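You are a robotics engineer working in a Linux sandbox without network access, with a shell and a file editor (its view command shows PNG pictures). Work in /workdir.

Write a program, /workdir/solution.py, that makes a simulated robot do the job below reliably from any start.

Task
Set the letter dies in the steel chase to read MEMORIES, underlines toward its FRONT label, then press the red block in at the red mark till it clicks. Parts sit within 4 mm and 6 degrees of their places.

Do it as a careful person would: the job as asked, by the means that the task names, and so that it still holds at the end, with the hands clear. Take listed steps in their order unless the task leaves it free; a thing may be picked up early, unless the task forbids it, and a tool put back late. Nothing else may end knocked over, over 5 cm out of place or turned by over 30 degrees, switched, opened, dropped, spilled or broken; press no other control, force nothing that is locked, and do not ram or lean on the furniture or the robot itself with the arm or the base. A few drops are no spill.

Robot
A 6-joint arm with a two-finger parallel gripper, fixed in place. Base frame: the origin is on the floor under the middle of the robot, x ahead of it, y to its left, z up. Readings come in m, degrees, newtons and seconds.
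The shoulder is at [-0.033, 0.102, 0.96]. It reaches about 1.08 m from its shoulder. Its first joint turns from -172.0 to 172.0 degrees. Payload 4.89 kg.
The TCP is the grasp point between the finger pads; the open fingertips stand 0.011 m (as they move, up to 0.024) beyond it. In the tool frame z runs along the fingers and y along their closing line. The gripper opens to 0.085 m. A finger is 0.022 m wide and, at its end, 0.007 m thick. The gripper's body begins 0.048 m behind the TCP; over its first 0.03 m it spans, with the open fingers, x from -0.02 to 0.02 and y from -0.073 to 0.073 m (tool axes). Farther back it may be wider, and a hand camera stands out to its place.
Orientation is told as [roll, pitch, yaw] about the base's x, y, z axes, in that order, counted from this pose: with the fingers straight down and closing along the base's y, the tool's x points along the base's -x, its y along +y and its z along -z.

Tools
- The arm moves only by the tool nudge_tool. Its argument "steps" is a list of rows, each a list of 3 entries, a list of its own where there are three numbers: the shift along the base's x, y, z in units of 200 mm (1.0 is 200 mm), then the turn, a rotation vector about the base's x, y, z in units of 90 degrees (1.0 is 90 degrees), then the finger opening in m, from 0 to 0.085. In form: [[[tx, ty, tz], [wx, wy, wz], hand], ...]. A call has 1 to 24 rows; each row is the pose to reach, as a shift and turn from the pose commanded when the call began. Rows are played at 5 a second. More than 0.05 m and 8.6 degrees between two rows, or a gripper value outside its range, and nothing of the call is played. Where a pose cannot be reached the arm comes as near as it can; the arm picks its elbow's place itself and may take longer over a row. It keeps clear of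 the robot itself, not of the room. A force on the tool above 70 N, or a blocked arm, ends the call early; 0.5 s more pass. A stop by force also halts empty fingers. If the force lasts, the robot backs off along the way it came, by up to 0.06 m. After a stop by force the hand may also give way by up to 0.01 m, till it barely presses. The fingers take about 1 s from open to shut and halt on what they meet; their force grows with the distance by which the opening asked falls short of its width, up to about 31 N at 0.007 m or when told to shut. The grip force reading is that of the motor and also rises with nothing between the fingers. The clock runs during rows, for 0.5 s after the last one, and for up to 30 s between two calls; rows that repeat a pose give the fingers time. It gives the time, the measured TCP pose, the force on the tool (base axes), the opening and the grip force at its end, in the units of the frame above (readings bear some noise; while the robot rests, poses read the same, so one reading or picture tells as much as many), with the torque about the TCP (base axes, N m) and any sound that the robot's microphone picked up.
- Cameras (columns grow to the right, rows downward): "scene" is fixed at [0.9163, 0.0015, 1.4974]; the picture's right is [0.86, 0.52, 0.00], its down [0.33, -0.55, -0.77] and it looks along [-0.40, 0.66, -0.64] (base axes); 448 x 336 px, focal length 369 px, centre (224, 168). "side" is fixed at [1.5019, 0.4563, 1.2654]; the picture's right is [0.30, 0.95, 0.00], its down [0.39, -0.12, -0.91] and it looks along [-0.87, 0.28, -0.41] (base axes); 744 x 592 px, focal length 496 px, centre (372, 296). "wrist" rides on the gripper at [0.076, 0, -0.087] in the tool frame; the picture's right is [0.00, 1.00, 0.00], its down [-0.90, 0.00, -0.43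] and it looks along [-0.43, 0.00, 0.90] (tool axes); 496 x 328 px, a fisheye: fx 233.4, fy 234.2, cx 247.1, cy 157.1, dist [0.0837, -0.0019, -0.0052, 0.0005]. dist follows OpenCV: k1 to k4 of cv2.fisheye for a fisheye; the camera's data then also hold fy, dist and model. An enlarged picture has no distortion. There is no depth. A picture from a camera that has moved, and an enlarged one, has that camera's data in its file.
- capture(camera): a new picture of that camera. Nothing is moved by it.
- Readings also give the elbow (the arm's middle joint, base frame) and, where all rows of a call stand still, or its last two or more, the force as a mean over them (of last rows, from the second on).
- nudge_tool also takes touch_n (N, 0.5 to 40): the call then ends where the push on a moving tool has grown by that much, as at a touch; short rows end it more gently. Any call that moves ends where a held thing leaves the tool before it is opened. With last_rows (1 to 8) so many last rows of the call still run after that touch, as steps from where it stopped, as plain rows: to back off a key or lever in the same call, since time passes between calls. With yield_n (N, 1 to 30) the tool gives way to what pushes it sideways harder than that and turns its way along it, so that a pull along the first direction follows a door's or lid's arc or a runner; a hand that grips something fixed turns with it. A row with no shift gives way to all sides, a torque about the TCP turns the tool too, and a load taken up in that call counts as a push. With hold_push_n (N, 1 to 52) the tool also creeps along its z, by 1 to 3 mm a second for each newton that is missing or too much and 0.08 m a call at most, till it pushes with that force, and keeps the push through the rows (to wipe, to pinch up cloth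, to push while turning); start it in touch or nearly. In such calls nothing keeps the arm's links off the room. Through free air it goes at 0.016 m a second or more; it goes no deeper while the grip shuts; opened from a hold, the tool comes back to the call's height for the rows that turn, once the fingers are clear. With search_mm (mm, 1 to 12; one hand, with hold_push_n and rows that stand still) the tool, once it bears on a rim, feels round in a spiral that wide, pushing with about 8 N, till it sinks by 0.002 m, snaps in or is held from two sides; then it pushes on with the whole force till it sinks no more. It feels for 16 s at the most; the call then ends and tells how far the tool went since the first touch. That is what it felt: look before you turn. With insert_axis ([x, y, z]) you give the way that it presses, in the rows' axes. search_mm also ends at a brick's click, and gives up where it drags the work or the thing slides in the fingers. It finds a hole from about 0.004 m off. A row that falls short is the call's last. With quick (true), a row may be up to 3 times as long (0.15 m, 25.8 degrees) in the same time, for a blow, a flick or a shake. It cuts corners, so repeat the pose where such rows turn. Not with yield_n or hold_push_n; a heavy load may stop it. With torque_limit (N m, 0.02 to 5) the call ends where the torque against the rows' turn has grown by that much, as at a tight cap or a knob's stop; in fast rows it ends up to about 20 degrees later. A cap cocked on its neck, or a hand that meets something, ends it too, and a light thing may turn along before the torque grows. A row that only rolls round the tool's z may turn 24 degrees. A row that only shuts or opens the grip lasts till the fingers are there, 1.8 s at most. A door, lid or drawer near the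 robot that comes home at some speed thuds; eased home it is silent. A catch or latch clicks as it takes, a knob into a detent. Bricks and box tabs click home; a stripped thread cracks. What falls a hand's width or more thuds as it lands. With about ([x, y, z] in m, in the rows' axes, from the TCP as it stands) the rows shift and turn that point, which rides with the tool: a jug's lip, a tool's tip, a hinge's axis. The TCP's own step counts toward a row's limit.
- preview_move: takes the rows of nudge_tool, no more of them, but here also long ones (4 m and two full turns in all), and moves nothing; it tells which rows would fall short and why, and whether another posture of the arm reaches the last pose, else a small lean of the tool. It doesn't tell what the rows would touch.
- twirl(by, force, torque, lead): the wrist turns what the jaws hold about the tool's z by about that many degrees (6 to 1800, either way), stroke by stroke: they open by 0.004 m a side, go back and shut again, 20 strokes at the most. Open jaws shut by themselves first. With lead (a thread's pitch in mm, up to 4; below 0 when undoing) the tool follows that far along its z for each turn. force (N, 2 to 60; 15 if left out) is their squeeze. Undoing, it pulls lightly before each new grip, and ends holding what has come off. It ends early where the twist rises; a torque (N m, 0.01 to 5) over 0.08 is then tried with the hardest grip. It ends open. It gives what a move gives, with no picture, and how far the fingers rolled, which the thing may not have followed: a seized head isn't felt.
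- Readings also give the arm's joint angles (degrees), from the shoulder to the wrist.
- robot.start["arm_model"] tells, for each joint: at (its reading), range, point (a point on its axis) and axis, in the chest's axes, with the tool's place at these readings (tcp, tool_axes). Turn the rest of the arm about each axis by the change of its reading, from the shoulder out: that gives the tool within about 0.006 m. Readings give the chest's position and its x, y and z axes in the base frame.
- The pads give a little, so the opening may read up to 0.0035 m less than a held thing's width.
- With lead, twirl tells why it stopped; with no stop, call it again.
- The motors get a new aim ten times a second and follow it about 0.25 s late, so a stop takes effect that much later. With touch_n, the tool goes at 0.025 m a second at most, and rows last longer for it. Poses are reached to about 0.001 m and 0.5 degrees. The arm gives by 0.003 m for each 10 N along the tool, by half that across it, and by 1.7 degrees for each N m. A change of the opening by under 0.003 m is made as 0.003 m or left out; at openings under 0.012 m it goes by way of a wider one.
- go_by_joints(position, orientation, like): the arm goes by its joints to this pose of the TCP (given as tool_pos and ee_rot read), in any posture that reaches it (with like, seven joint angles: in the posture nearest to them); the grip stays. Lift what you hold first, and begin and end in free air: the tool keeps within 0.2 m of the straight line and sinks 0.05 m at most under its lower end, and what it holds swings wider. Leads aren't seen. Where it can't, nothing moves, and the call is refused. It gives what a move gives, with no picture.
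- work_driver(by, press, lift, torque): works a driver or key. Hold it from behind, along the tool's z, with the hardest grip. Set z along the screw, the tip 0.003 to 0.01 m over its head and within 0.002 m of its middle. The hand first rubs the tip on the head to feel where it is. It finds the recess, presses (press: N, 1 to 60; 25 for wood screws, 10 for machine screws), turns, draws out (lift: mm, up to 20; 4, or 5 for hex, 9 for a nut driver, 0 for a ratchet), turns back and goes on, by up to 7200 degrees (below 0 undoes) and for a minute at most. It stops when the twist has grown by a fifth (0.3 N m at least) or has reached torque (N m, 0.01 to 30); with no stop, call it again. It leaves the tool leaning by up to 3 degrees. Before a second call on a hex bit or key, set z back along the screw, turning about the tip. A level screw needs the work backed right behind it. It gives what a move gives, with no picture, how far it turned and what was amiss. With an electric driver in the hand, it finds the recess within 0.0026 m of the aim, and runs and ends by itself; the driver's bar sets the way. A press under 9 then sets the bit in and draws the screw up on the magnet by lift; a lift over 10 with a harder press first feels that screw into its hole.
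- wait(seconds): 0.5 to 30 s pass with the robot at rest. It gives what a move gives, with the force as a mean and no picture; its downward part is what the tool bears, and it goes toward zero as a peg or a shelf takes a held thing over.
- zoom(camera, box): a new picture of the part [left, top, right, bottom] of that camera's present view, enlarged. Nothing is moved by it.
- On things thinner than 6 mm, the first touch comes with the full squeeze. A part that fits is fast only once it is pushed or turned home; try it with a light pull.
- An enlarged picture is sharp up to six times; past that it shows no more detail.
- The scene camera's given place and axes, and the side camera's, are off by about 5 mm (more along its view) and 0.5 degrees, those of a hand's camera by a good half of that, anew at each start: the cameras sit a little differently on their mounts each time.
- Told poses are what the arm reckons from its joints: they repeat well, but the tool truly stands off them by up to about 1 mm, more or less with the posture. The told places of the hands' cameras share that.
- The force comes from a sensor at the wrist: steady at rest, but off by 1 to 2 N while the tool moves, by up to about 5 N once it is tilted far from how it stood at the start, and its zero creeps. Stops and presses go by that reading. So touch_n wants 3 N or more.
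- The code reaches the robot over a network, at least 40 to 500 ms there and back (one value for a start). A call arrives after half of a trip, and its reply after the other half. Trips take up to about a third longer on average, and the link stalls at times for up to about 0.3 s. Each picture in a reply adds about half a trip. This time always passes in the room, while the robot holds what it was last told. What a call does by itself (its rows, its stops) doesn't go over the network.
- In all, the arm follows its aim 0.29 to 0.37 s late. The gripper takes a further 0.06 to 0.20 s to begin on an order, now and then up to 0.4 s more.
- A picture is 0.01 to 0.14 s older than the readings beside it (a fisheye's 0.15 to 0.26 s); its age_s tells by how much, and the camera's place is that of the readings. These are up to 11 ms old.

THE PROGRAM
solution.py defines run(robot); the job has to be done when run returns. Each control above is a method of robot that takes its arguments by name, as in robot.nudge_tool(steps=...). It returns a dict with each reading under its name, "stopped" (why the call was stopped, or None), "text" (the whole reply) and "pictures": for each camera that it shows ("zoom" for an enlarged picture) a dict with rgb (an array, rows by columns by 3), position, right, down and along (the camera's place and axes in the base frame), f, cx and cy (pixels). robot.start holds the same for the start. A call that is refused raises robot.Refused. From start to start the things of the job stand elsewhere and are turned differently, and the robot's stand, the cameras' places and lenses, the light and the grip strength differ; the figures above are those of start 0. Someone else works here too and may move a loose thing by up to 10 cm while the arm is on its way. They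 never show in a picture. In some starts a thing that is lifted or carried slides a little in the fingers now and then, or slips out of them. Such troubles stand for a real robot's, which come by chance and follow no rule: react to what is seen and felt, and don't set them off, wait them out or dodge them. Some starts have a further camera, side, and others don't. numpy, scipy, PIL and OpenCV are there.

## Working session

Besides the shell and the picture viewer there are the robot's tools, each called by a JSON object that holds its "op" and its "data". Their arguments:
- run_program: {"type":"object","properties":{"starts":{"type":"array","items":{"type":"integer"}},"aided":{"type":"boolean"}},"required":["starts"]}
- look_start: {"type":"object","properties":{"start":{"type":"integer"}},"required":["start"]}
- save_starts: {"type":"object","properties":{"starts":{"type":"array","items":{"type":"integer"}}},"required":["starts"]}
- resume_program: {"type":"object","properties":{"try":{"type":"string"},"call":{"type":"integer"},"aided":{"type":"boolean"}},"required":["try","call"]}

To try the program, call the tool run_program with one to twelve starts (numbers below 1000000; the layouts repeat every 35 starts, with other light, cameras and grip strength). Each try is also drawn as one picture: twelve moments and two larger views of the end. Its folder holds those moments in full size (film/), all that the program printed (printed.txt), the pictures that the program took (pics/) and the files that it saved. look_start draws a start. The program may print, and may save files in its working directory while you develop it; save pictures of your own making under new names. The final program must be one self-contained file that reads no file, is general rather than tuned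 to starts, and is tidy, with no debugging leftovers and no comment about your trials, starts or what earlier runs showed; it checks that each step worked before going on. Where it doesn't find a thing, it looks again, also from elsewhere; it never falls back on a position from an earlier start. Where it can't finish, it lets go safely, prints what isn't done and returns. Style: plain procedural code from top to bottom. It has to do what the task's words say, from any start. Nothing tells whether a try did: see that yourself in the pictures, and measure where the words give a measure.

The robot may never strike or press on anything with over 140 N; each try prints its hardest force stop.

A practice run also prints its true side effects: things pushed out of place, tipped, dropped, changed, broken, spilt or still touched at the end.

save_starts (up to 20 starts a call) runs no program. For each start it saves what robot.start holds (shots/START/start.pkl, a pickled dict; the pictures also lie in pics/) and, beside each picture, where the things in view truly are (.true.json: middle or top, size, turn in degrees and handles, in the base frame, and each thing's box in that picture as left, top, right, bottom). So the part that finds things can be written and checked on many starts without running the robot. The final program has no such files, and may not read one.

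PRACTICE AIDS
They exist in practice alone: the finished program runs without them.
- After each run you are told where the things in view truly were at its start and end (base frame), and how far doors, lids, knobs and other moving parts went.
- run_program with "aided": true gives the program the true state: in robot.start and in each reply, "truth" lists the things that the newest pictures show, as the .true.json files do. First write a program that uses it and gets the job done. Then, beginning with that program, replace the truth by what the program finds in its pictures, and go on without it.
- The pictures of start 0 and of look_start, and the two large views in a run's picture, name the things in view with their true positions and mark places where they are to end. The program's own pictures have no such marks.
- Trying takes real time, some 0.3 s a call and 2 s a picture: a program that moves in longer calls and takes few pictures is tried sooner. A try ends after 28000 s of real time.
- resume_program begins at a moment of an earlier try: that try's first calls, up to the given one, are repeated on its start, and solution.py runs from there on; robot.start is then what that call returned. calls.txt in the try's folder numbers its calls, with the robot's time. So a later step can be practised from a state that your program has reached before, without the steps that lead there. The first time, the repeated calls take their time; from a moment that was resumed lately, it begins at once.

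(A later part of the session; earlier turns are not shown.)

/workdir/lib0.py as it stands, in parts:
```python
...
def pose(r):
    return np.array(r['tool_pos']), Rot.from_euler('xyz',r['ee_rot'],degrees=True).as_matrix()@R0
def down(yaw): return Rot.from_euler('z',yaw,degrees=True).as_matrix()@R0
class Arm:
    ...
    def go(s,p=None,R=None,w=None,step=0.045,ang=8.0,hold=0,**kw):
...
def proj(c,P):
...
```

{"op": "run_program", "data": {"starts": [1], "aided": true}}

```text
start 1: the program ran to its end; ended at 9 s after 12 calls; force stops 0; side effects: none; picture: runs/004_start1/film.png
truly, at the start (base frame, m): steel chase middle [0.768, 0.544, 0.769], turned -40.0 degrees; letter die middle [0.831, 0.419, 0.773], turned -55.0 degrees; letter die middle [0.657, 0.458, 0.773], turned -73.0 degrees; letter die middle [0.615, 0.672, 0.773], turned -44.0 degrees; letter die middle [0.811, 0.385, 0.773], turned 59.0 degrees; letter die middle [0.634, 0.56, 0.773], turned 58.0 degrees; letter die middle [0.876, 0.468, 0.773], turned -130.0 degrees; letter die middle [0.608, 0.481, 0.773], turned 156.0 degrees; letter die middle [0.627, 0.626, 0.773], turned 5.0 degrees; locking block middle [0.739, 0.436, 0.768], turned -43.0 degrees
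truly, at the end (base frame, m): steel chase middle [0.768, 0.544, 0.769], turned -40.0 degrees; letter die middle [0.831, 0.419, 0.773], turned -55.0 degrees; letter die middle [0.657, 0.458, 0.773], turned -73.0 degrees; letter die middle [0.615, 0.672, 0.773], turned -44.0 degrees; letter die middle [0.811, 0.385, 0.773], turned 59.0 degrees; letter die middle [0.634, 0.56, 0.773], turned 58.0 degrees; letter die middle [0.876, 0.468, 0.773], turned -130.0 degrees; letter die middle [0.608, 0.481, 0.773], turned 156.0 degrees; letter die middle [0.627, 0.626, 0.773], turned 5.0 degrees; locking block middle [0.739, 0.436, 0.768], turned -43.0 degrees; card tag middle [1.033, 0.717, 0.761], turned -50.0 degrees; card tag middle [1.086, 0.664, 0.761], turned -45.0 degrees; card tag middle [0.986, 0.777, 0.761], turned -44.0 degrees; window frame middle [0.631, 0.86, 0.761], turned -51.0 degrees
, 0.787]}, {'name': 'letter die', 'centre': [0.811, 0.385, 0.773], 'size': [0.016, 0.022, 0.027], 'yaw': 59.0, 'tilt': 0, 'foot_top_z': [0.76, 0.787]}, {'name': 'letter die', 'centre': [0.634, 0.56, 0.773], 'size': [0.016, 0.022, 0.027], 'yaw': 58.0, 'tilt': 0, 'foot_top_z': [0.76, 0.787]}, {'name': 'letter die', 'centre': [0.876, 0.468, 0.773], 'size': [0.016, 0.022, 0.027], 'yaw': -130.0, 'tilt': 0, 'foot_top_z': [0.76, 0.787]}, {'name': 'letter die', 'centre': [0.608, 0.481, 0.773], 'size': [0.016, 0.022, 0.027], 'yaw': 156.0, 'tilt': 0, 'foot_top_z': [0.76, 0.787]}, {'name': 'letter die', 'centre': [0.627, 0.626, 0.773], 'size': [0.016, 0.022, 0.027], 'yaw': 5.0, 'tilt': 0, 'foot_top_z': [0.76, 0.787]}, {'name': 'locking block', 'centre': [0.739, 0.436, 0.768], 'size': [0.016, 0.022, 0.026], 'yaw': -43.0, 'tilt': 90, 'foot_top_z': [0.76, 0.776]}]
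time: 3.1
tool_pos: [0.7478, 0.5197, 0.9064]
ee_rot: [0.2, -0.1, 49.8]
wrist_force: [0.2, 0.0, -0.3]
wrist_torque: [-0.02, 0.01, -0.01]
width: 0.0853
gripper_force: 0.0
joint angles: [28.1, 58.2, 0.0, 37.0, 95.2, 89.8, -21.8]
elbow: [0.375, 0.176, 1.1842]
joints allow a turn about the tool's z of: [190.0, -150.0]
chest position: [0.0, -0.0, 0.96]
chest axes: [[1.0, -0.0001, -0.0001], [0.0001, 1.0, 0.0], [0.0001, 0.0, 1.0]] []
2.19 times; it has an f, cx and cy of its own
{'position': array([0.6986, 0.4617, 0.9901]), 'right': array([-0.763 ,  0.6465,  0.003 ]), 'down': array([0.5839, 0.6871, 0.4322]), 'along': array([ 0.2773,  0.3315, -0.9017]), 'f': 510.2, 'cx': 250.7, 'cy': 245.6, 'age_s': 0.219, 'rgb': (496, 496, 3)}
1.50 times; it has an f, cx and cy of its own
{'position': array([0.7202, 0.4887, 0.9188]), 'right': array([-0.7629,  0.6465,  0.002 ]), 'down': array([0.5834, 0.6871, 0.4329]), 'along': array([ 0.2785,  0.3315, -0.9014]), 'f': 349.9, 'cx': 253.4, 'cy': 246.1, 'age_s': 0.232, 'rgb': (496, 496, 3)}
4.63 times; it has an f, cx and cy of its own
{'position': array([0.6909, 0.3802, 0.9178]), 'right': array([-0.7627,  0.6467,  0.0021]), 'down': array([0.5833, 0.6865, 0.4342]), 'along': array([ 0.2794,  0.3324, -0.9008]), 'f': 1081.1, 'cx': 255.6, 'cy': 243.6, 'age_s': 0.231, 'rgb': (496, 496, 3)}
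4.64 times; it has an f, cx and cy of its own
{'position': array([0.6672, 0.4491, 0.9178]), 'right': array([1.764e-01, 9.843e-01, 9.000e-04]), 'down': array([ 0.8868, -0.1593,  0.4337]), 'along': array([ 0.4271, -0.0758, -0.9011]), 'f': 1082.3, 'cx': 250.8, 'cy': 243.6, 'age_s': 0.225, 'rgb': (496, 496, 3)}
```

```bash
cd /workdir; ls -R runs/004_start1; cat runs/004_start1/calls.txt
```

```text
runs/004_start1:
calls.txt
film
film.png
out.pkl
pics
printed.txt
solution.py

runs/004_start1/film:
00_0s.png
01_0s.png
02_0s.png
03_6s.png
04_6s.png
05_6s.png
06_6s.png
07_6s.png
08_6s.png
09_9s.png
10_9s.png
11_9s.png

runs/004_start1/pics:
000_scene.json
000_scene.png
000_side.json
000_side.png
000_wrist.json
000_wrist.png
002_wrist.json
002_wrist.png
003_zoom.json
003_zoom.png
005_wrist.json
005_wrist.png
006_zoom.json
006_zoom.png
009_wrist.json
009_wrist.png
010_zoom.json
010_zoom.png
012_wrist.json
012_wrist.png
013_zoom.json
013_zoom.png
1 3.1 s nudge_tool
2 3.2 s capture
3 3.3 s zoom
4 4.4 s nudge_tool
5 4.5 s capture
6 4.6 s zoom
7 6.0 s nudge_tool
8 6.1 s capture
9 6.2 s zoom
10 8.6 s nudge_tool
11 8.6 s capture
12 8.8 s zoom
```

View /workdir/runs/004_start1/film.png

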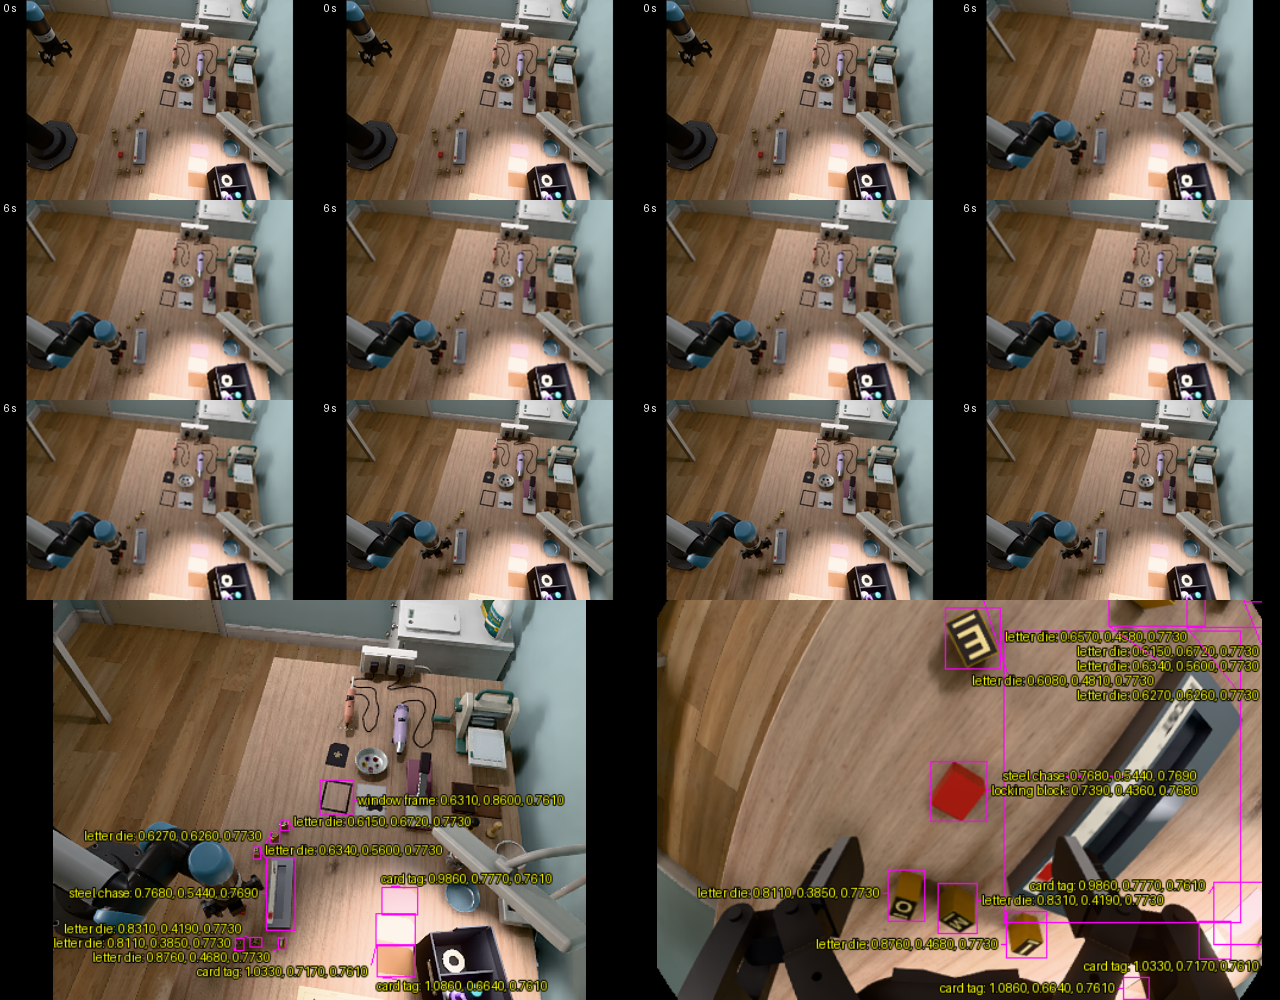

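```bash
cd /workdir; cat > mont.py <<'E'
import sys,cv2,numpy as np
out=sys.argv[1]; nc=int(sys.argv[2]); sc=float(sys.argv[3]); ims=[cv2.imread(f) for f in sys.argv[4:]]
ims=[cv2.resize(i,None,fx=sc,fy=sc,interpolation=cv2.INTER_CUBIC if sc>1 else cv2.INTER_AREA) for i in ims]
H=max(i.shape[0] for i in ims);W=max(i.shape[1] for i in ims)
M=np.zeros((H*((len(ims)+nc-1)//nc),W*nc,3),np.uint8)
for k,i in enumerate(ims): M[k//nc*H:k//nc*H+i.shape[0],k%nc*W:k%nc*W+i.shape[1]]=i
cv2.imwrite(out,M)
E
python3 mont.py m.png 2 1.4 runs/004_start1/pics/*_zoom.png; python3 mont.py m2.png 2 1.2 runs/004_start1/pics/00[259]_wrist.png runs/004_start1/pics/012_wrist.png
```

```text
(no output)
```

View /workdir/m.png

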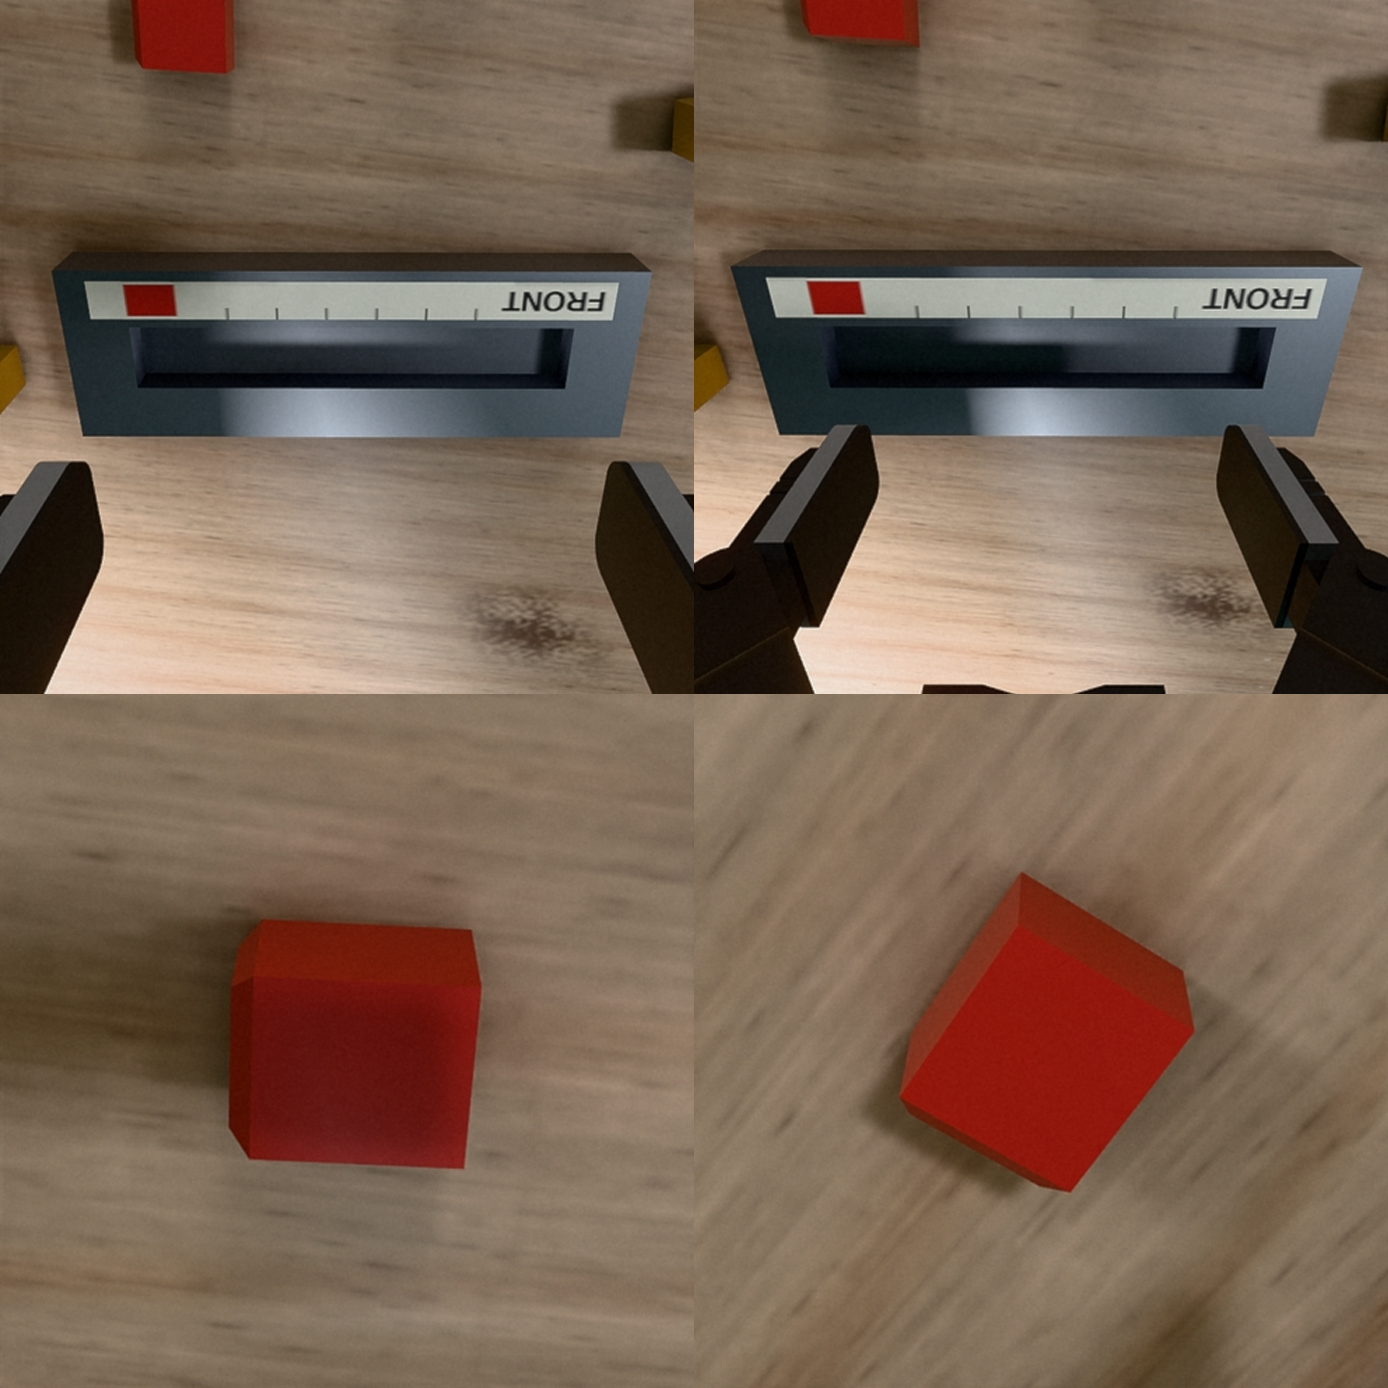

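View /workdir/m2.png

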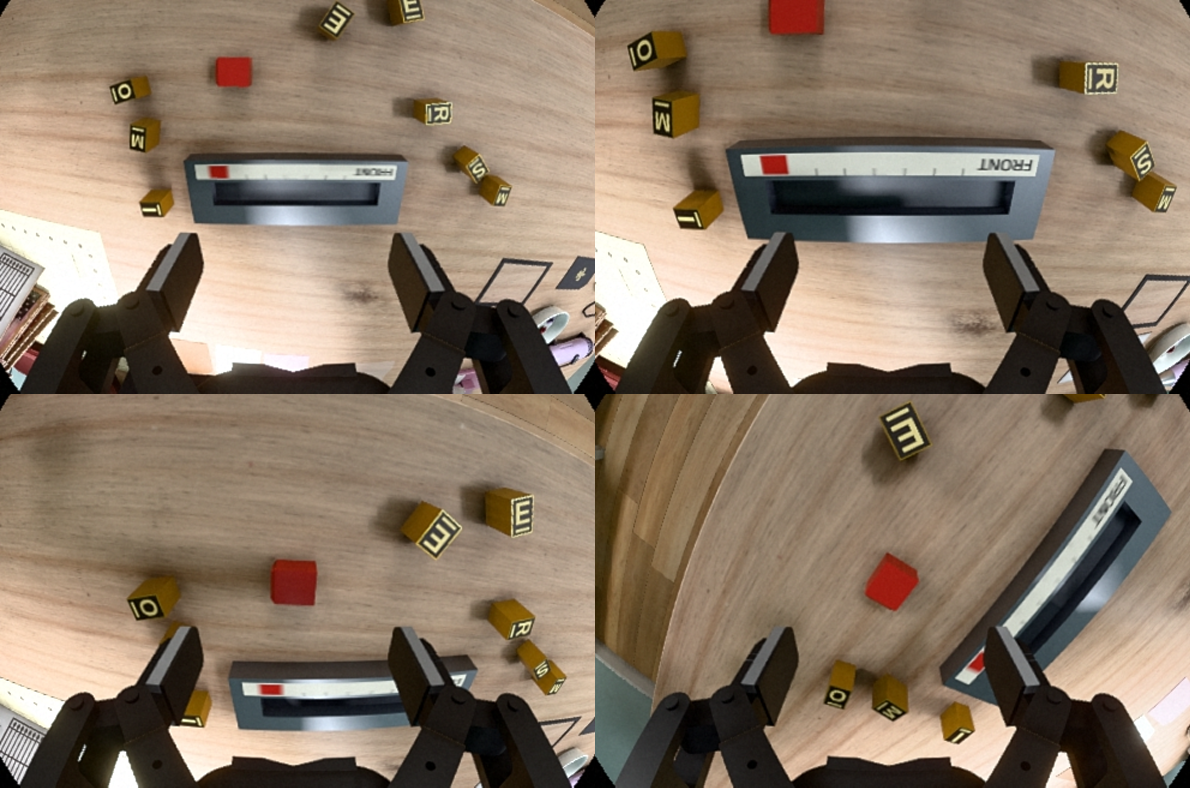

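```bash
cd /workdir; cat > body.py <<'E'
def run(robot):
    a=Arm(robot)
    th=robot.start['truth']
    ch=[t for t in th if t['name']=='steel chase'][0]
    bl=[t for t in th if t['name']=='locking block'][0]
    dies=[t for t in th if t['name']=='letter die']
    c=np.array(ch['centre']); yaw=ch['yaw']+90
    out=[]
    cam0=robot.start['pictures']['wrist']
    p0,Rs=pose(robot.start)
    def shot(P,half,tag):
        p,R=pose(a.last); M=R@Rs.T
        cam=dict(cam0,position=p+M@(cam0['position']-p0),right=M@cam0['right'],down=M@cam0['down'],along=M@cam0['along'])
        u,v=proj(cam,P)[0]
        r=robot.zoom(camera='wrist',box=[int(u-half),int(v-half),int(u+half),int(v+half)])
        z=r['pictures']['zoom']; z['tag']=tag; z['pose']=(p,R); z['P']=P; out.append(z); print(tag,u,v,r['text'],list(r))
    def view(P,yaw,dist,tilt=0):
        R=down(yaw)@Rot.from_euler('y',tilt,degrees=True).as_matrix(); al=R@np.array([-0.43,0,0.90]); cam=P-al*dist
        return cam-R@np.array([0.076,0,-0.087]),R
    ex=np.array([np.cos(np.radians(ch['yaw'])),np.sin(np.radians(ch['yaw'])),0])
    for dy in (0,-90,-180,90):
        a.go(*view(c,yaw+dy,0.19),hold=2)
        shot(c,130,'chase')
        shot(c+ex*0.06,45,'chaseR')
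        shot(c-ex*0.06,45,'chaseL')
    for d in dies+[bl]:
        b=np.array(d['centre'])
        a.go(*view(b,yaw,0.18),hold=2)
        shot(b,35,d['name'])
    pickle.dump((out,th),open('out.pkl','wb'))
E
cat lib0.py body.py > solution.py
```

```text
(no output)
```

{"op": "run_program", "data": {"starts": [0], "aided": true}}

```text
start 0: the program crashed; ended at 24 s after 22 calls; force stops 0; side effects: none; picture: runs/005_start0/film.png
truly, at the start (base frame, m): steel chase middle [0.673, 0.569, 0.769], turned -37.0 degrees; letter die middle [0.707, 0.433, 0.773], turned 34.0 degrees; letter die middle [0.746, 0.469, 0.773], turned -48.0 degrees; letter die middle [0.48, 0.497, 0.773], turned -54.0 degrees; letter die middle [0.644, 0.424, 0.773], turned 130.0 degrees; letter die middle [0.601, 0.492, 0.773], turned -63.0 degrees; letter die middle [0.742, 0.386, 0.773], turned -119.0 degrees; letter die middle [0.511, 0.527, 0.773], turned 142.0 degrees; letter die middle [0.53, 0.69, 0.773], turned -19.0 degrees; locking block middle [0.829, 0.437, 0.773], turned -40.0 degrees
truly, at the end (base frame, m): steel chase middle [0.673, 0.569, 0.769], turned -37.0 degrees; letter die middle [0.707, 0.433, 0.773], turned 34.0 degrees; letter die middle [0.746, 0.469, 0.773], turned -48.0 degrees; letter die middle [0.48, 0.497, 0.773], turned -54.0 degrees; letter die middle [0.644, 0.424, 0.773], turned 130.0 degrees; letter die middle [0.601, 0.492, 0.773], turned -63.0 degrees; letter die middle [0.742, 0.386, 0.773], turned -119.0 degrees; letter die middle [0.511, 0.527, 0.773], turned 142.0 degrees; letter die middle [0.53, 0.69, 0.773], turned -19.0 degrees; locking block middle [0.829, 0.437, 0.773], turned -40.0 degrees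; card tag middle [0.861, 0.808, 0.761], turned -39.0 degrees; card tag middle [0.913, 0.753, 0.761], turned -45.0 degrees; card tag middle [0.97, 0.705, 0.761], turned -40.0 degrees; tulle piece middle [0.782, 0.894, 0.763], its own corners [[0.71, 0.897, 0.76], [0.795, 0.83, 0.76], [0.851, 0.89, 0.76], [0.767, 0.957, 0.76]], 100% lying open; window frame middle [0.499, 0.859, 0.761], turned -46.0 degrees; window backing middle [0.573, 0.938, 0.761], turned -41.0 degrees
9524463343642 216.21849040023733 5.15 times; it has an f, cx and cy of its own ['stopped', 'text', '5.15 times; it has an f, cx and cy of its own', 'truth', 'pictures']
chaseL 246.37659433320235 80.95062378017934 4.96 times; it has an f, cx and cy of its own ['stopped', 'text', '4.96 times; it has an f, cx and cy of its own', 'truth', 'pictures']
chase 245.73233457089833 158.6831385139166 1.60 times; it has an f, cx and cy of its own ['stopped', 'text', '1.60 times; it has an f, cx and cy of its own', 'truth', 'pictures']
chaseR 319.015199987121 158.81830381279482 5.00 times; it has an f, cx and cy of its own ['stopped', 'text', '5.00 times; it has an f, cx and cy of its own', 'truth', 'pictures']
chaseL 172.82819050269967 158.47087109919647 4.97 times; it has an f, cx and cy of its own ['stopped', 'text', '4.97 times; it has an f, cx and cy of its own', 'truth', 'pictures']
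chase 246.90362221447174 157.36774353019825 1.60 times; it has an f, cx and cy of its own ['stopped', 'text', '1.60 times; it has an f, cx and cy of its own', 'truth', 'pictures']
chaseR 320.44947794955146 140.1157131261865 4.94 times; it has an f, cx and cy of its own ['stopped', 'text', '4.94 times; it has an f, cx and cy of its own', 'truth', 'pictures']
chaseL 178.37963052735608 173.43129563521939 4.99 times; it has an f, cx and cy of its own ['stopped', 'text', '4.99 times; it has an f, cx and cy of its own', 'truth', 'pictures']
letter die 376.24638365604596 213.22704234961157 5.04 times; it has an f, cx and cy of its own ['stopped', 'text', '5.04 times; it has an f, cx and cy of its own', 'truth', 'pictures']
letter die 376.07326556709165 212.9145933060811 5.05 times; it has an f, cx and cy of its own ['stopped', 'text', '5.05 times; it has an f, cx and cy of its own', 'truth', 'pictures']
Traceback (most recent call last):
  File "solution.py", line 61, in run
    shot(b,35,d['name'])
    ~~~~^^^^^^^^^^^^^^^^
  File "solution.py", line 47, in shot
    r=robot.zoom(camera='wrist',box=[int(u-half),int(v-half),int(u+half),int(v+half)])
Refused: 346 is not a number from 0 to 328
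```

```bash
cd /workdir; cat runs/005_start0/printed.txt | cut -c1-150 | head -40; ls runs/005_start0/pics; python3 mont.py m.png 3 0.9 $(ls runs/005_start0/pics/*_zoom.png | head -9)
```

```text
chase 248.07658078579286 159.33423008613502 1.60 times; it has an f, cx and cy of its own ['stopped', 'text', '1.60 times; it has an f, cx and cy of i
chaseR 174.99262864389925 159.3348314852967 4.99 times; it has an f, cx and cy of its own ['stopped', 'text', '4.99 times; it has an f, cx and cy of i
chaseL 321.09674203912584 159.22391021225926 4.98 times; it has an f, cx and cy of its own ['stopped', 'text', '4.98 times; it has an f, cx and cy of 
chase 246.6943796026516 157.5640437488409 1.60 times; it has an f, cx and cy of its own ['stopped', 'text', '1.60 times; it has an f, cx and cy of its
chaseR 246.9524463343642 216.21849040023733 5.15 times; it has an f, cx and cy of its own ['stopped', 'text', '5.15 times; it has an f, cx and cy of i
chaseL 246.37659433320235 80.95062378017934 4.96 times; it has an f, cx and cy of its own ['stopped', 'text', '4.96 times; it has an f, cx and cy of i
chase 245.73233457089833 158.6831385139166 1.60 times; it has an f, cx and cy of its own ['stopped', 'text', '1.60 times; it has an f, cx and cy of it
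chaseR 319.015199987121 158.81830381279482 5.00 times; it has an f, cx and cy of its own ['stopped', 'text', '5.00 times; it has an f, cx and cy of it
chaseL 172.82819050269967 158.47087109919647 4.97 times; it has an f, cx and cy of its own ['stopped', 'text', '4.97 times; it has an f, cx and cy of 
chase 246.90362221447174 157.36774353019825 1.60 times; it has an f, cx and cy of its own ['stopped', 'text', '1.60 times; it has an f, cx and cy of i
chaseR 320.44947794955146 140.1157131261865 4.94 times; it has an f, cx and cy of its own ['stopped', 'text', '4.94 times; it has an f, cx and cy of i
chaseL 178.37963052735608 173.43129563521939 4.99 times; it has an f, cx and cy of its own ['stopped', 'text', '4.99 times; it has an f, cx and cy of 
letter die 376.24638365604596 213.22704234961157 5.04 times; it has an f, cx and cy of its own ['stopped', 'text', '5.04 times; it has an f, cx and cy
letter die 376.07326556709165 212.9145933060811 5.05 times; it has an f, cx and cy of its own ['stopped', 'text', '5.05 times; it has an f, cx and cy 
Traceback (most recent call last):
  File "solution.py", line 61, in run
    shot(b,35,d['name'])
    ~~~~^^^^^^^^^^^^^^^^
  File "solution.py", line 47, in shot
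    r=robot.zoom(camera='wrist',box=[int(u-half),int(v-half),int(u+half),int(v+half)])
Refused: 346 is not a number from 0 to 328
000_scene.json
000_scene.png
000_side.json
000_side.png
000_wrist.json
000_wrist.png
002_zoom.json
002_zoom.png
003_zoom.json
003_zoom.png
004_zoom.json
004_zoom.png
007_zoom.json
007_zoom.png
008_zoom.json
008_zoom.png
009_zoom.json
009_zoom.png
012_zoom.json
012_zoom.png
013_zoom.json
013_zoom.png
014_zoom.json
014_zoom.png
016_zoom.json
016_zoom.png
017_zoom.json
017_zoom.png
018_zoom.json
018_zoom.png
021_zoom.json
021_zoom.png
023_zoom.json
023_zoom.png
```

View /workdir/m.png

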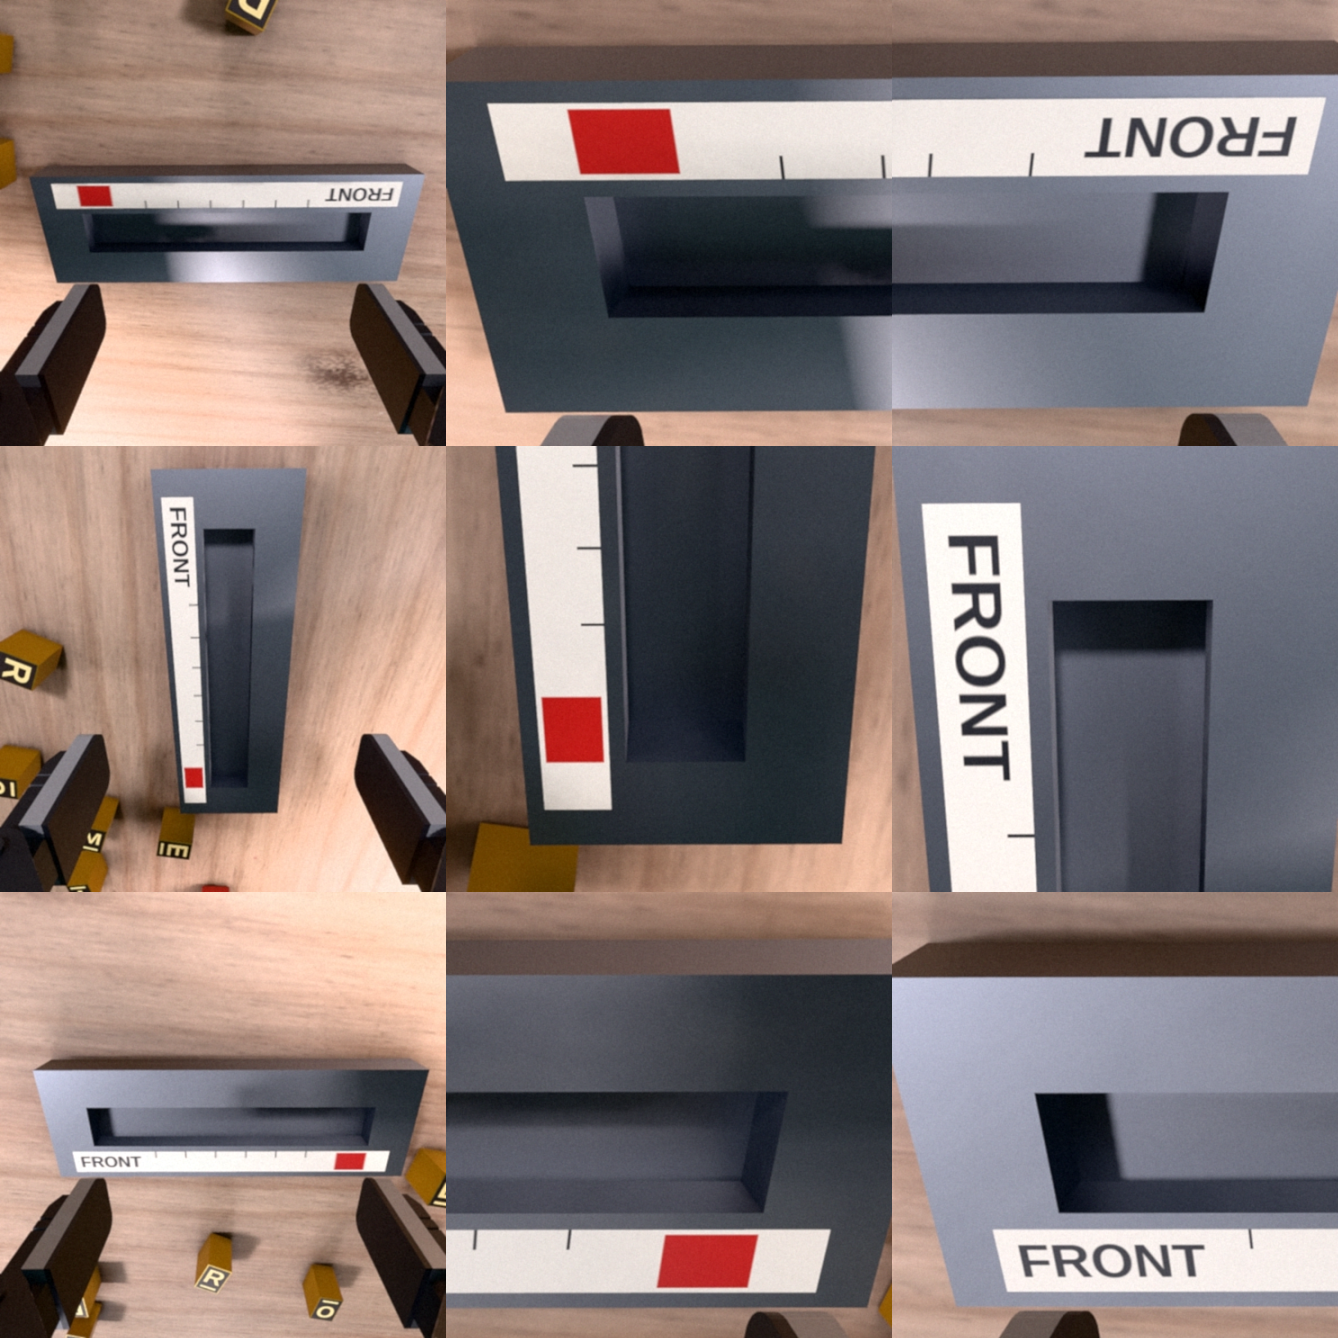

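```bash
cd /workdir; cat > dev.py <<'E'
import json,glob,cv2,numpy as np
from lib0 import *
def load(png):
    c=json.load(open(png[:-4]+'.json'))
    for k in ('position','right','down','along'): c[k]=np.array(c[k])
    c['rgb']=cv2.imread(png)[:,:,::-1].copy(); return c
def rect(c,o,ex,ey,xr,yr,res):
    xs=np.arange(xr[0],xr[1],res); ys=np.arange(yr[1],yr[0],-res)
    X,Y=np.meshgrid(xs,ys); P=o+X.reshape(-1,1)*ex+Y.reshape(-1,1)*ey
    uv=proj(c,P).astype(np.float32).reshape(*X.shape,2)
    return cv2.remap(c['rgb'],uv[...,0]-.5,uv[...,1]-.5,cv2.INTER_CUBIC)
def save(f,im): cv2.imwrite(f,im[:,:,::-1] if im.ndim==3 else im)
E
cat runs/005_start0/pics/003_zoom.json; python3 -c "
from dev import *
y=np.radians(-37);ex=np.array([np.cos(y),np.sin(y),0]);ey=np.array([-np.sin(y),np.cos(y),0])
ims=[rect(load(f'runs/005_start0/pics/{k:03d}_zoom.png'),np.array([.673,.569,.779]),ex,ey,(-.105,.105),(-.04,.04),.0002) for k in (2,7,12)]
save('m.png',np.vstack(ims))
"; python3 mont.py m2.png 2 1 runs/005_start0/pics/02[13]_zoom.png
```

```text
{"position": [0.6237, 0.5038, 0.9372], "right": [-0.7971, 0.6038, 0.0], "down": [0.5457, 0.7203, 0.4283], "along": [0.2586, 0.3413, -0.9036], "f": 1163.5, "cx": 636.1, "cy": 237.3, "age_s": 0.208}
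```

View /workdir/m.png

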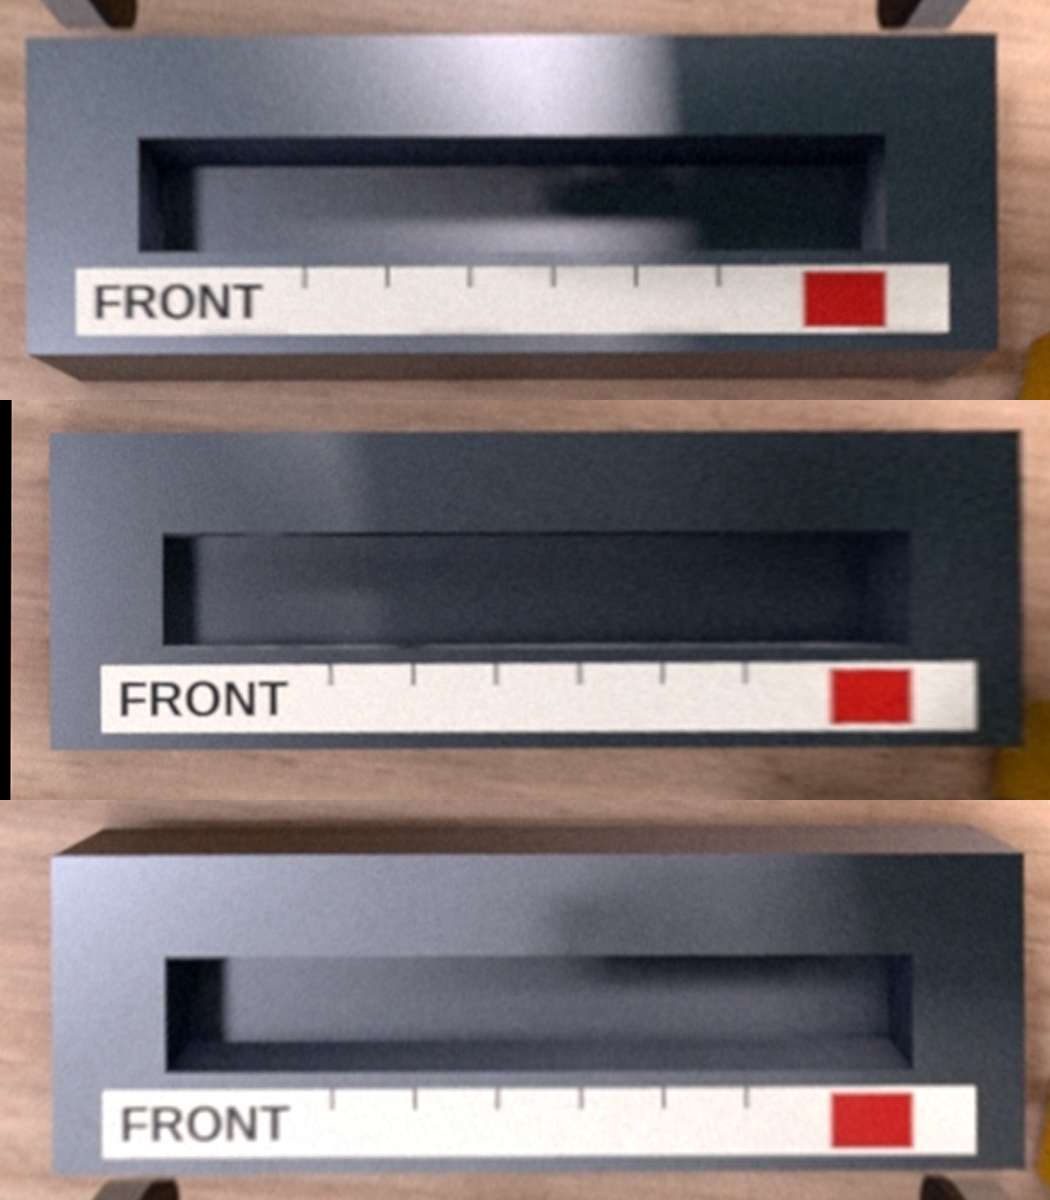

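```bash
cd /workdir; cat > lib0.py <<'E'
import numpy as np, cv2, pickle
from scipy.spatial.transform import Rotation as Rot
R0=np.diag([-1.,1.,-1.])
def pose(r):
    return np.array(r['tool_pos']), Rot.from_euler('xyz',r['ee_rot'],degrees=True).as_matrix()@R0
def down(yaw,tilt=0): return Rot.from_euler('z',yaw,degrees=True).as_matrix()@R0@Rot.from_euler('y',tilt,degrees=True).as_matrix()
def fit_yaw(y): return (y+155)%360-155
class Arm:
    def __init__(s,robot):
        s.r=robot; s.last=robot.start; s.p,s.R=pose(robot.start); s.w=0.085; s.yaw=s.last['ee_rot'][2]; s.tilt=0
        s.cam0=robot.start['pictures']['wrist']; s.p0,s.Rs=pose(robot.start); s.out=[]
    def go(s,p=None,yaw=None,tilt=None,w=None,step=0.045,ang=8.0,hold=0,**kw):
        p=s.p if p is None else np.array(p,float); yaw=s.yaw if yaw is None else yaw; w=s.w if w is None else w
        tilt=s.tilt if tilt is None else tilt
        n=max(1,int(np.ceil(max(np.linalg.norm(p-s.p)/step,np.hypot(yaw-s.yaw,tilt-s.tilt)/ang))))
        way=[(s.p+(p-s.p)*t,s.yaw+(yaw-s.yaw)*t,s.tilt+(tilt-s.tilt)*t) for t in np.arange(1,n+1)/n]
        way+=[way[-1]]*hold
        while way:
            part,way=way[:20],way[20:]
            rows=[[list((q-s.p)/0.2),list(Rot.from_matrix(down(y,t)@s.R.T).as_rotvec(degrees=True)/90),w] for q,y,t in part]
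            s.last=s.r.nudge_tool(steps=rows,**kw); s.w=w
            if s.last['stopped']: 
                print('STOP',s.last['stopped']); s.p,s.R=pose(s.last); return s.last
            s.p,s.yaw,s.tilt=part[-1]; s.R=down(s.yaw,s.tilt)
        return s.last
    def shot(s,P,half,tag):
        p,R=pose(s.last); M=R@s.Rs.T; c=s.cam0
        cam=dict(c,position=p+M@(c['position']-s.p0),right=M@c['right'],down=M@c['down'],along=M@c['along'])
        u,v=proj(cam,P)[0]
        u=np.clip(u,half,496-half); v=np.clip(v,half,328-half)
        r=s.r.zoom(camera='wrist',box=[int(u-half),int(v-half),int(u+half),int(v+half)])
        z=r['pictures']['zoom']; z['tag']=tag; z['pose']=(p,R); z['P']=P; z['width']=s.last['width']; z['joints']=s.last['joint angles']; z['box']=(u,v,half); s.out.append(z); return z
    def view(s,P,yaw,dist,tilt=0,**kw):
        R=down(yaw,tilt); al=R@np.array([-0.43,0,0.90]); cam=P-al*dist
        return s.go(cam-R@np.array([0.076,0,-0.087]),yaw,tilt,hold=2,**kw)
    def say(s,tag):
        r=s.last; print(tag,'cmd',np.round(s.p,4),{k:v for k,v in r.items() if k not in('text','pictures','truth','chest position','chest axes','elbow','joint angles') and not k.startswith('joints')})
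def proj(c,P):
    P=np.atleast_2d(P)-c['position']
    x,y,z=P@c['right'],P@c['down'],P@c['along']
    if c.get('model')=='fisheye':
        r=np.hypot(x,y); t=np.arctan2(r,z); k=c['dist']
        td=t*(1+k[0]*t**2+k[1]*t**4+k[2]*t**6+k[3]*t**8)
        return np.c_[c['cx']+c['f']*td*x/np.maximum(r,1e-12), c['cy']+c['fy']*td*y/np.maximum(r,1e-12)]
    return np.c_[c['cx']+c['f']*x/z,c['cy']+c['f']*y/z]
E
cat > body.py <<'E'
def run(robot):
    a=Arm(robot)
    th=robot.start['truth']
    ch=[t for t in th if t['name']=='steel chase'][0]
    bl=[t for t in th if t['name']=='locking block'][0]
    dies=[t for t in th if t['name']=='letter die']
    c=np.array(ch['centre']); yaw=ch['yaw']+90
    ex=np.array([np.cos(np.radians(ch['yaw'])),np.sin(np.radians(ch['yaw'])),0]); ey=np.array([-ex[1],ex[0],0]); ez=np.array([0,0,1.])
    try:
        for dy,tilt,dist in ((90,0,.19),(0,0,.19),(0,-25,.17),(-90,0,.19),(-180,0,.19),(-90,-25,.26)):
            a.view(c,yaw+dy,dist,tilt)
            a.shot(c,130,'chase')
            a.shot(c+ex*0.06,45,'chaseR')
            a.shot(c-ex*0.06,45,'chaseL')
        for d in dies+[bl]:
            b=np.array(d['centre'])
            a.view(b,fit_yaw(d['yaw']),0.18,0)
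            a.shot(b+ez*.005,35,d['name'])
        for d in [bl,dies[7]]:
          for dy in (0,90):
            b=np.array(d['centre'])
            a.view(b,fit_yaw(d['yaw'])+dy,0.185,0)
            a.go(b+[0,0,0.045],hold=2)
            a.shot(b,35,d['name']+' side')
            a.go(b+[0,0,0.09])
        # fingertip
        f=c+ey*0.08
        a.go(f+ez*0.09,ch['yaw'],0,w=0.022); a.go(f+ez*0.03,hold=3); a.say('above')
        a.go(f+ez*0.0,step=0.002,touch_n=4); a.say('touch table 22')
        a.go(f+ez*0.03,w=0.04,hold=3)
        a.go(f+ez*0.0,step=0.002,touch_n=4); a.say('touch table 40')
        a.go(f+ez*0.09)
        d=dies[7]; b=np.array(d['centre'])
        a.go(b+ez*0.09,fit_yaw(d['yaw']))
        g=b.copy(); g[2]=0.787+0.024-0.010
        a.go(g,step=0.02,hold=2); a.say('at die'); a.shot(b,60,'pregrasp')
        a.go(w=0.0); a.say('closed'); a.shot(b,60,'closed')
        a.go(g+ez*0.04,hold=2); a.say('lifted'); a.shot(b+ez*0.04,60,'held'); a.shot(b+ez*0.04,36,'held')
        a.go(c+ez*0.07-ex*0.06,ch['yaw'])
        q=c-ex*0.06; q[2]=g[2]+0.022
        a.go(q,hold=2); a.say('hover'); a.shot(q-ez*0.03,70,'hover'); robot.capture(camera='wrist')
        a.go(q-ez*0.03,step=0.002,touch_n=5); a.say('down'); a.shot(a.p-ez*0.03,70,'down')
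    finally:
        pickle.dump((a.out,th),open('out.pkl','wb'))
E
cat lib0.py body.py > solution.py
```

```text
(no output)
```

{"op": "run_program", "data": {"starts": [0], "aided": true}}

```text
start 0: the program ran to its end; ended at 141 s after 82 calls; force stops 0; side effects: die is still touched; picture: runs/006_start0/film.png
truly, at the start (base frame, m): steel chase middle [0.673, 0.569, 0.769], turned -37.0 degrees; letter die middle [0.707, 0.433, 0.773], turned 34.0 degrees; letter die middle [0.746, 0.469, 0.773], turned -48.0 degrees; letter die middle [0.48, 0.497, 0.773], turned -54.0 degrees; letter die middle [0.644, 0.424, 0.773], turned 130.0 degrees; letter die middle [0.601, 0.492, 0.773], turned -63.0 degrees; letter die middle [0.742, 0.386, 0.773], turned -119.0 degrees; letter die middle [0.511, 0.527, 0.773], turned 142.0 degrees; letter die middle [0.53, 0.69, 0.773], turned -19.0 degrees; locking block middle [0.829, 0.437, 0.773], turned -40.0 degrees
truly, at the end (base frame, m): steel chase middle [0.673, 0.569, 0.769], turned -37.0 degrees; letter die middle [0.707, 0.433, 0.773], turned 34.0 degrees; letter die middle [0.746, 0.469, 0.773], turned -48.0 degrees; letter die middle [0.48, 0.497, 0.773], turned -54.0 degrees; letter die middle [0.644, 0.424, 0.773], turned 130.0 degrees; letter die middle [0.601, 0.492, 0.773], turned -63.0 degrees; letter die middle [0.742, 0.386, 0.773], turned -119.0 degrees; letter die middle [0.511, 0.527, 0.773], turned 142.0 degrees; letter die middle [0.625, 0.605, 0.782], turned -37.0 degrees; locking block middle [0.829, 0.437, 0.773], turned -40.0 degrees; window frame middle [0.499, 0.859, 0.761], turned -46.0 degrees; card tag middle [0.861, 0.808, 0.761], turned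 -39.0 degrees; card tag middle [0.913, 0.753, 0.761], turned -45.0 degrees; tulle piece middle [0.782, 0.894, 0.763], its own corners [[0.71, 0.897, 0.76], [0.795, 0.83, 0.76], [0.851, 0.89, 0.76], [0.767, 0.957, 0.76]], 100% lying open; window backing middle [0.573, 0.938, 0.761], turned -41.0 degrees; card tag middle [0.97, 0.705, 0.761], turned -40.0 degrees
truly, parts that move: large tulle bow knot turns from 0 (shut) to 188 (open) degrees: 0 at the start, 0 to 0 on the way, 0 at the end; album cover turns from 0 (shut) to 255 (open) degrees: 24.8 at the start, 24.8 to 24.8 on the way, 24.8 at the end; striped album page turns from 0 (shut) to 255 (open) degrees: 9.3 at the start, 9.3 to 9.3 on the way, 9.3 at the end; flowered album page turns from 0 (shut) to 255 (open) degrees: 9.6 at the start, 9.6 to 9.6 on the way, 9.6 at the end
: the force on the tool changed by as much as was asked; the commanded pose now lies on the row's line, as far along as the tool got
touch table 40 cmd [0.7205 0.6332 0.7823] {'stopped': "stopped in row 11: the force on the tool changed by as much as was asked; the commanded pose now lies on the row's line, as far along as the tool got", 'time': 120.3, 'tool_pos': [0.7205, 0.6332, 0.7823], 'ee_rot': [0.1, 0.1, -37.0], 'wrist_force': [0.5, -0.3, 0.2], 'wrist_torque': [0.04, 0.03, 0.02], 'width': 0.0403, 'gripper_force': 0.0, 'stopped in row 11': "the force on the tool changed by as much as was asked; the commanded pose now lies on the row's line, as far along as the tool got"}
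at die cmd [0.53  0.69  0.801] {'stopped': None, 'time': 127.5, 'tool_pos': [0.5302, 0.6898, 0.8009], 'ee_rot': [-0.1, -0.1, -19.0], 'wrist_force': [-0.9, 0.2, 0.4], 'mean force': [-0.45, 0.06, 0.09], 'wrist_torque': [-0.03, -0.09, 0.0], 'width': 0.0409, 'gripper_force': 0.0}
closed cmd [0.53  0.69  0.801] {'stopped': None, 'time': 129.6, 'tool_pos': [0.5303, 0.6898, 0.8009], 'ee_rot': [-0.1, 0.0, -19.0], 'wrist_force': [-1.0, 0.2, 0.3], 'mean force': [-0.88, 0.23, 0.37], 'wrist_torque': [-0.03, -0.13, 0.01], 'width': 0.022, 'gripper_force': 31.2}
lifted cmd [0.53  0.69  0.841] {'stopped': None, 'time': 131.7, 'tool_pos': [0.5302, 0.6898, 0.841], 'ee_rot': [-0.1, -0.1, -19.0], 'wrist_force': [0.0, -0.4, -1.9], 'mean force': [-0.17, -0.79, -1.07], 'wrist_torque': [0.06, -0.02, 0.01], 'width': 0.022, 'gripper_force': 30.6}
hover cmd [0.6251 0.6051 0.823 ] {'stopped': None, 'time': 135.9, 'tool_pos': [0.6255, 0.6047, 0.8228], 'ee_rot': [-0.3, -0.5, -36.9], 'wrist_force': [-0.5, -0.7, -0.9], 'mean force': [-0.39, -0.58, -0.88], 'wrist_torque': [0.08, -0.1, 0.02], 'width': 0.022, 'gripper_force': 30.4}
STOP stopped in row 11: the force on the tool changed by as much as was asked; the commanded pose now lies on the row's line, as far along as the tool got
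down cmd [0.6256 0.605  0.8089] {'stopped': "stopped in row 11: the force on the tool changed by as much as was asked; the commanded pose now lies on the row's line, as far along as the tool got", 'time': 139.9, 'tool_pos': [0.6256, 0.605, 0.8089], 'ee_rot': [-0.3, -0.5, -36.9], 'wrist_force': [-0.6, -0.4, 0.1], 'wrist_torque': [0.05, -0.11, 0.02], 'width': 0.022, 'gripper_force': 30.4, 'stopped in row 11': "the force on the tool changed by as much as was asked; the commanded pose now lies on the row's line, as far along as the tool got"}
```

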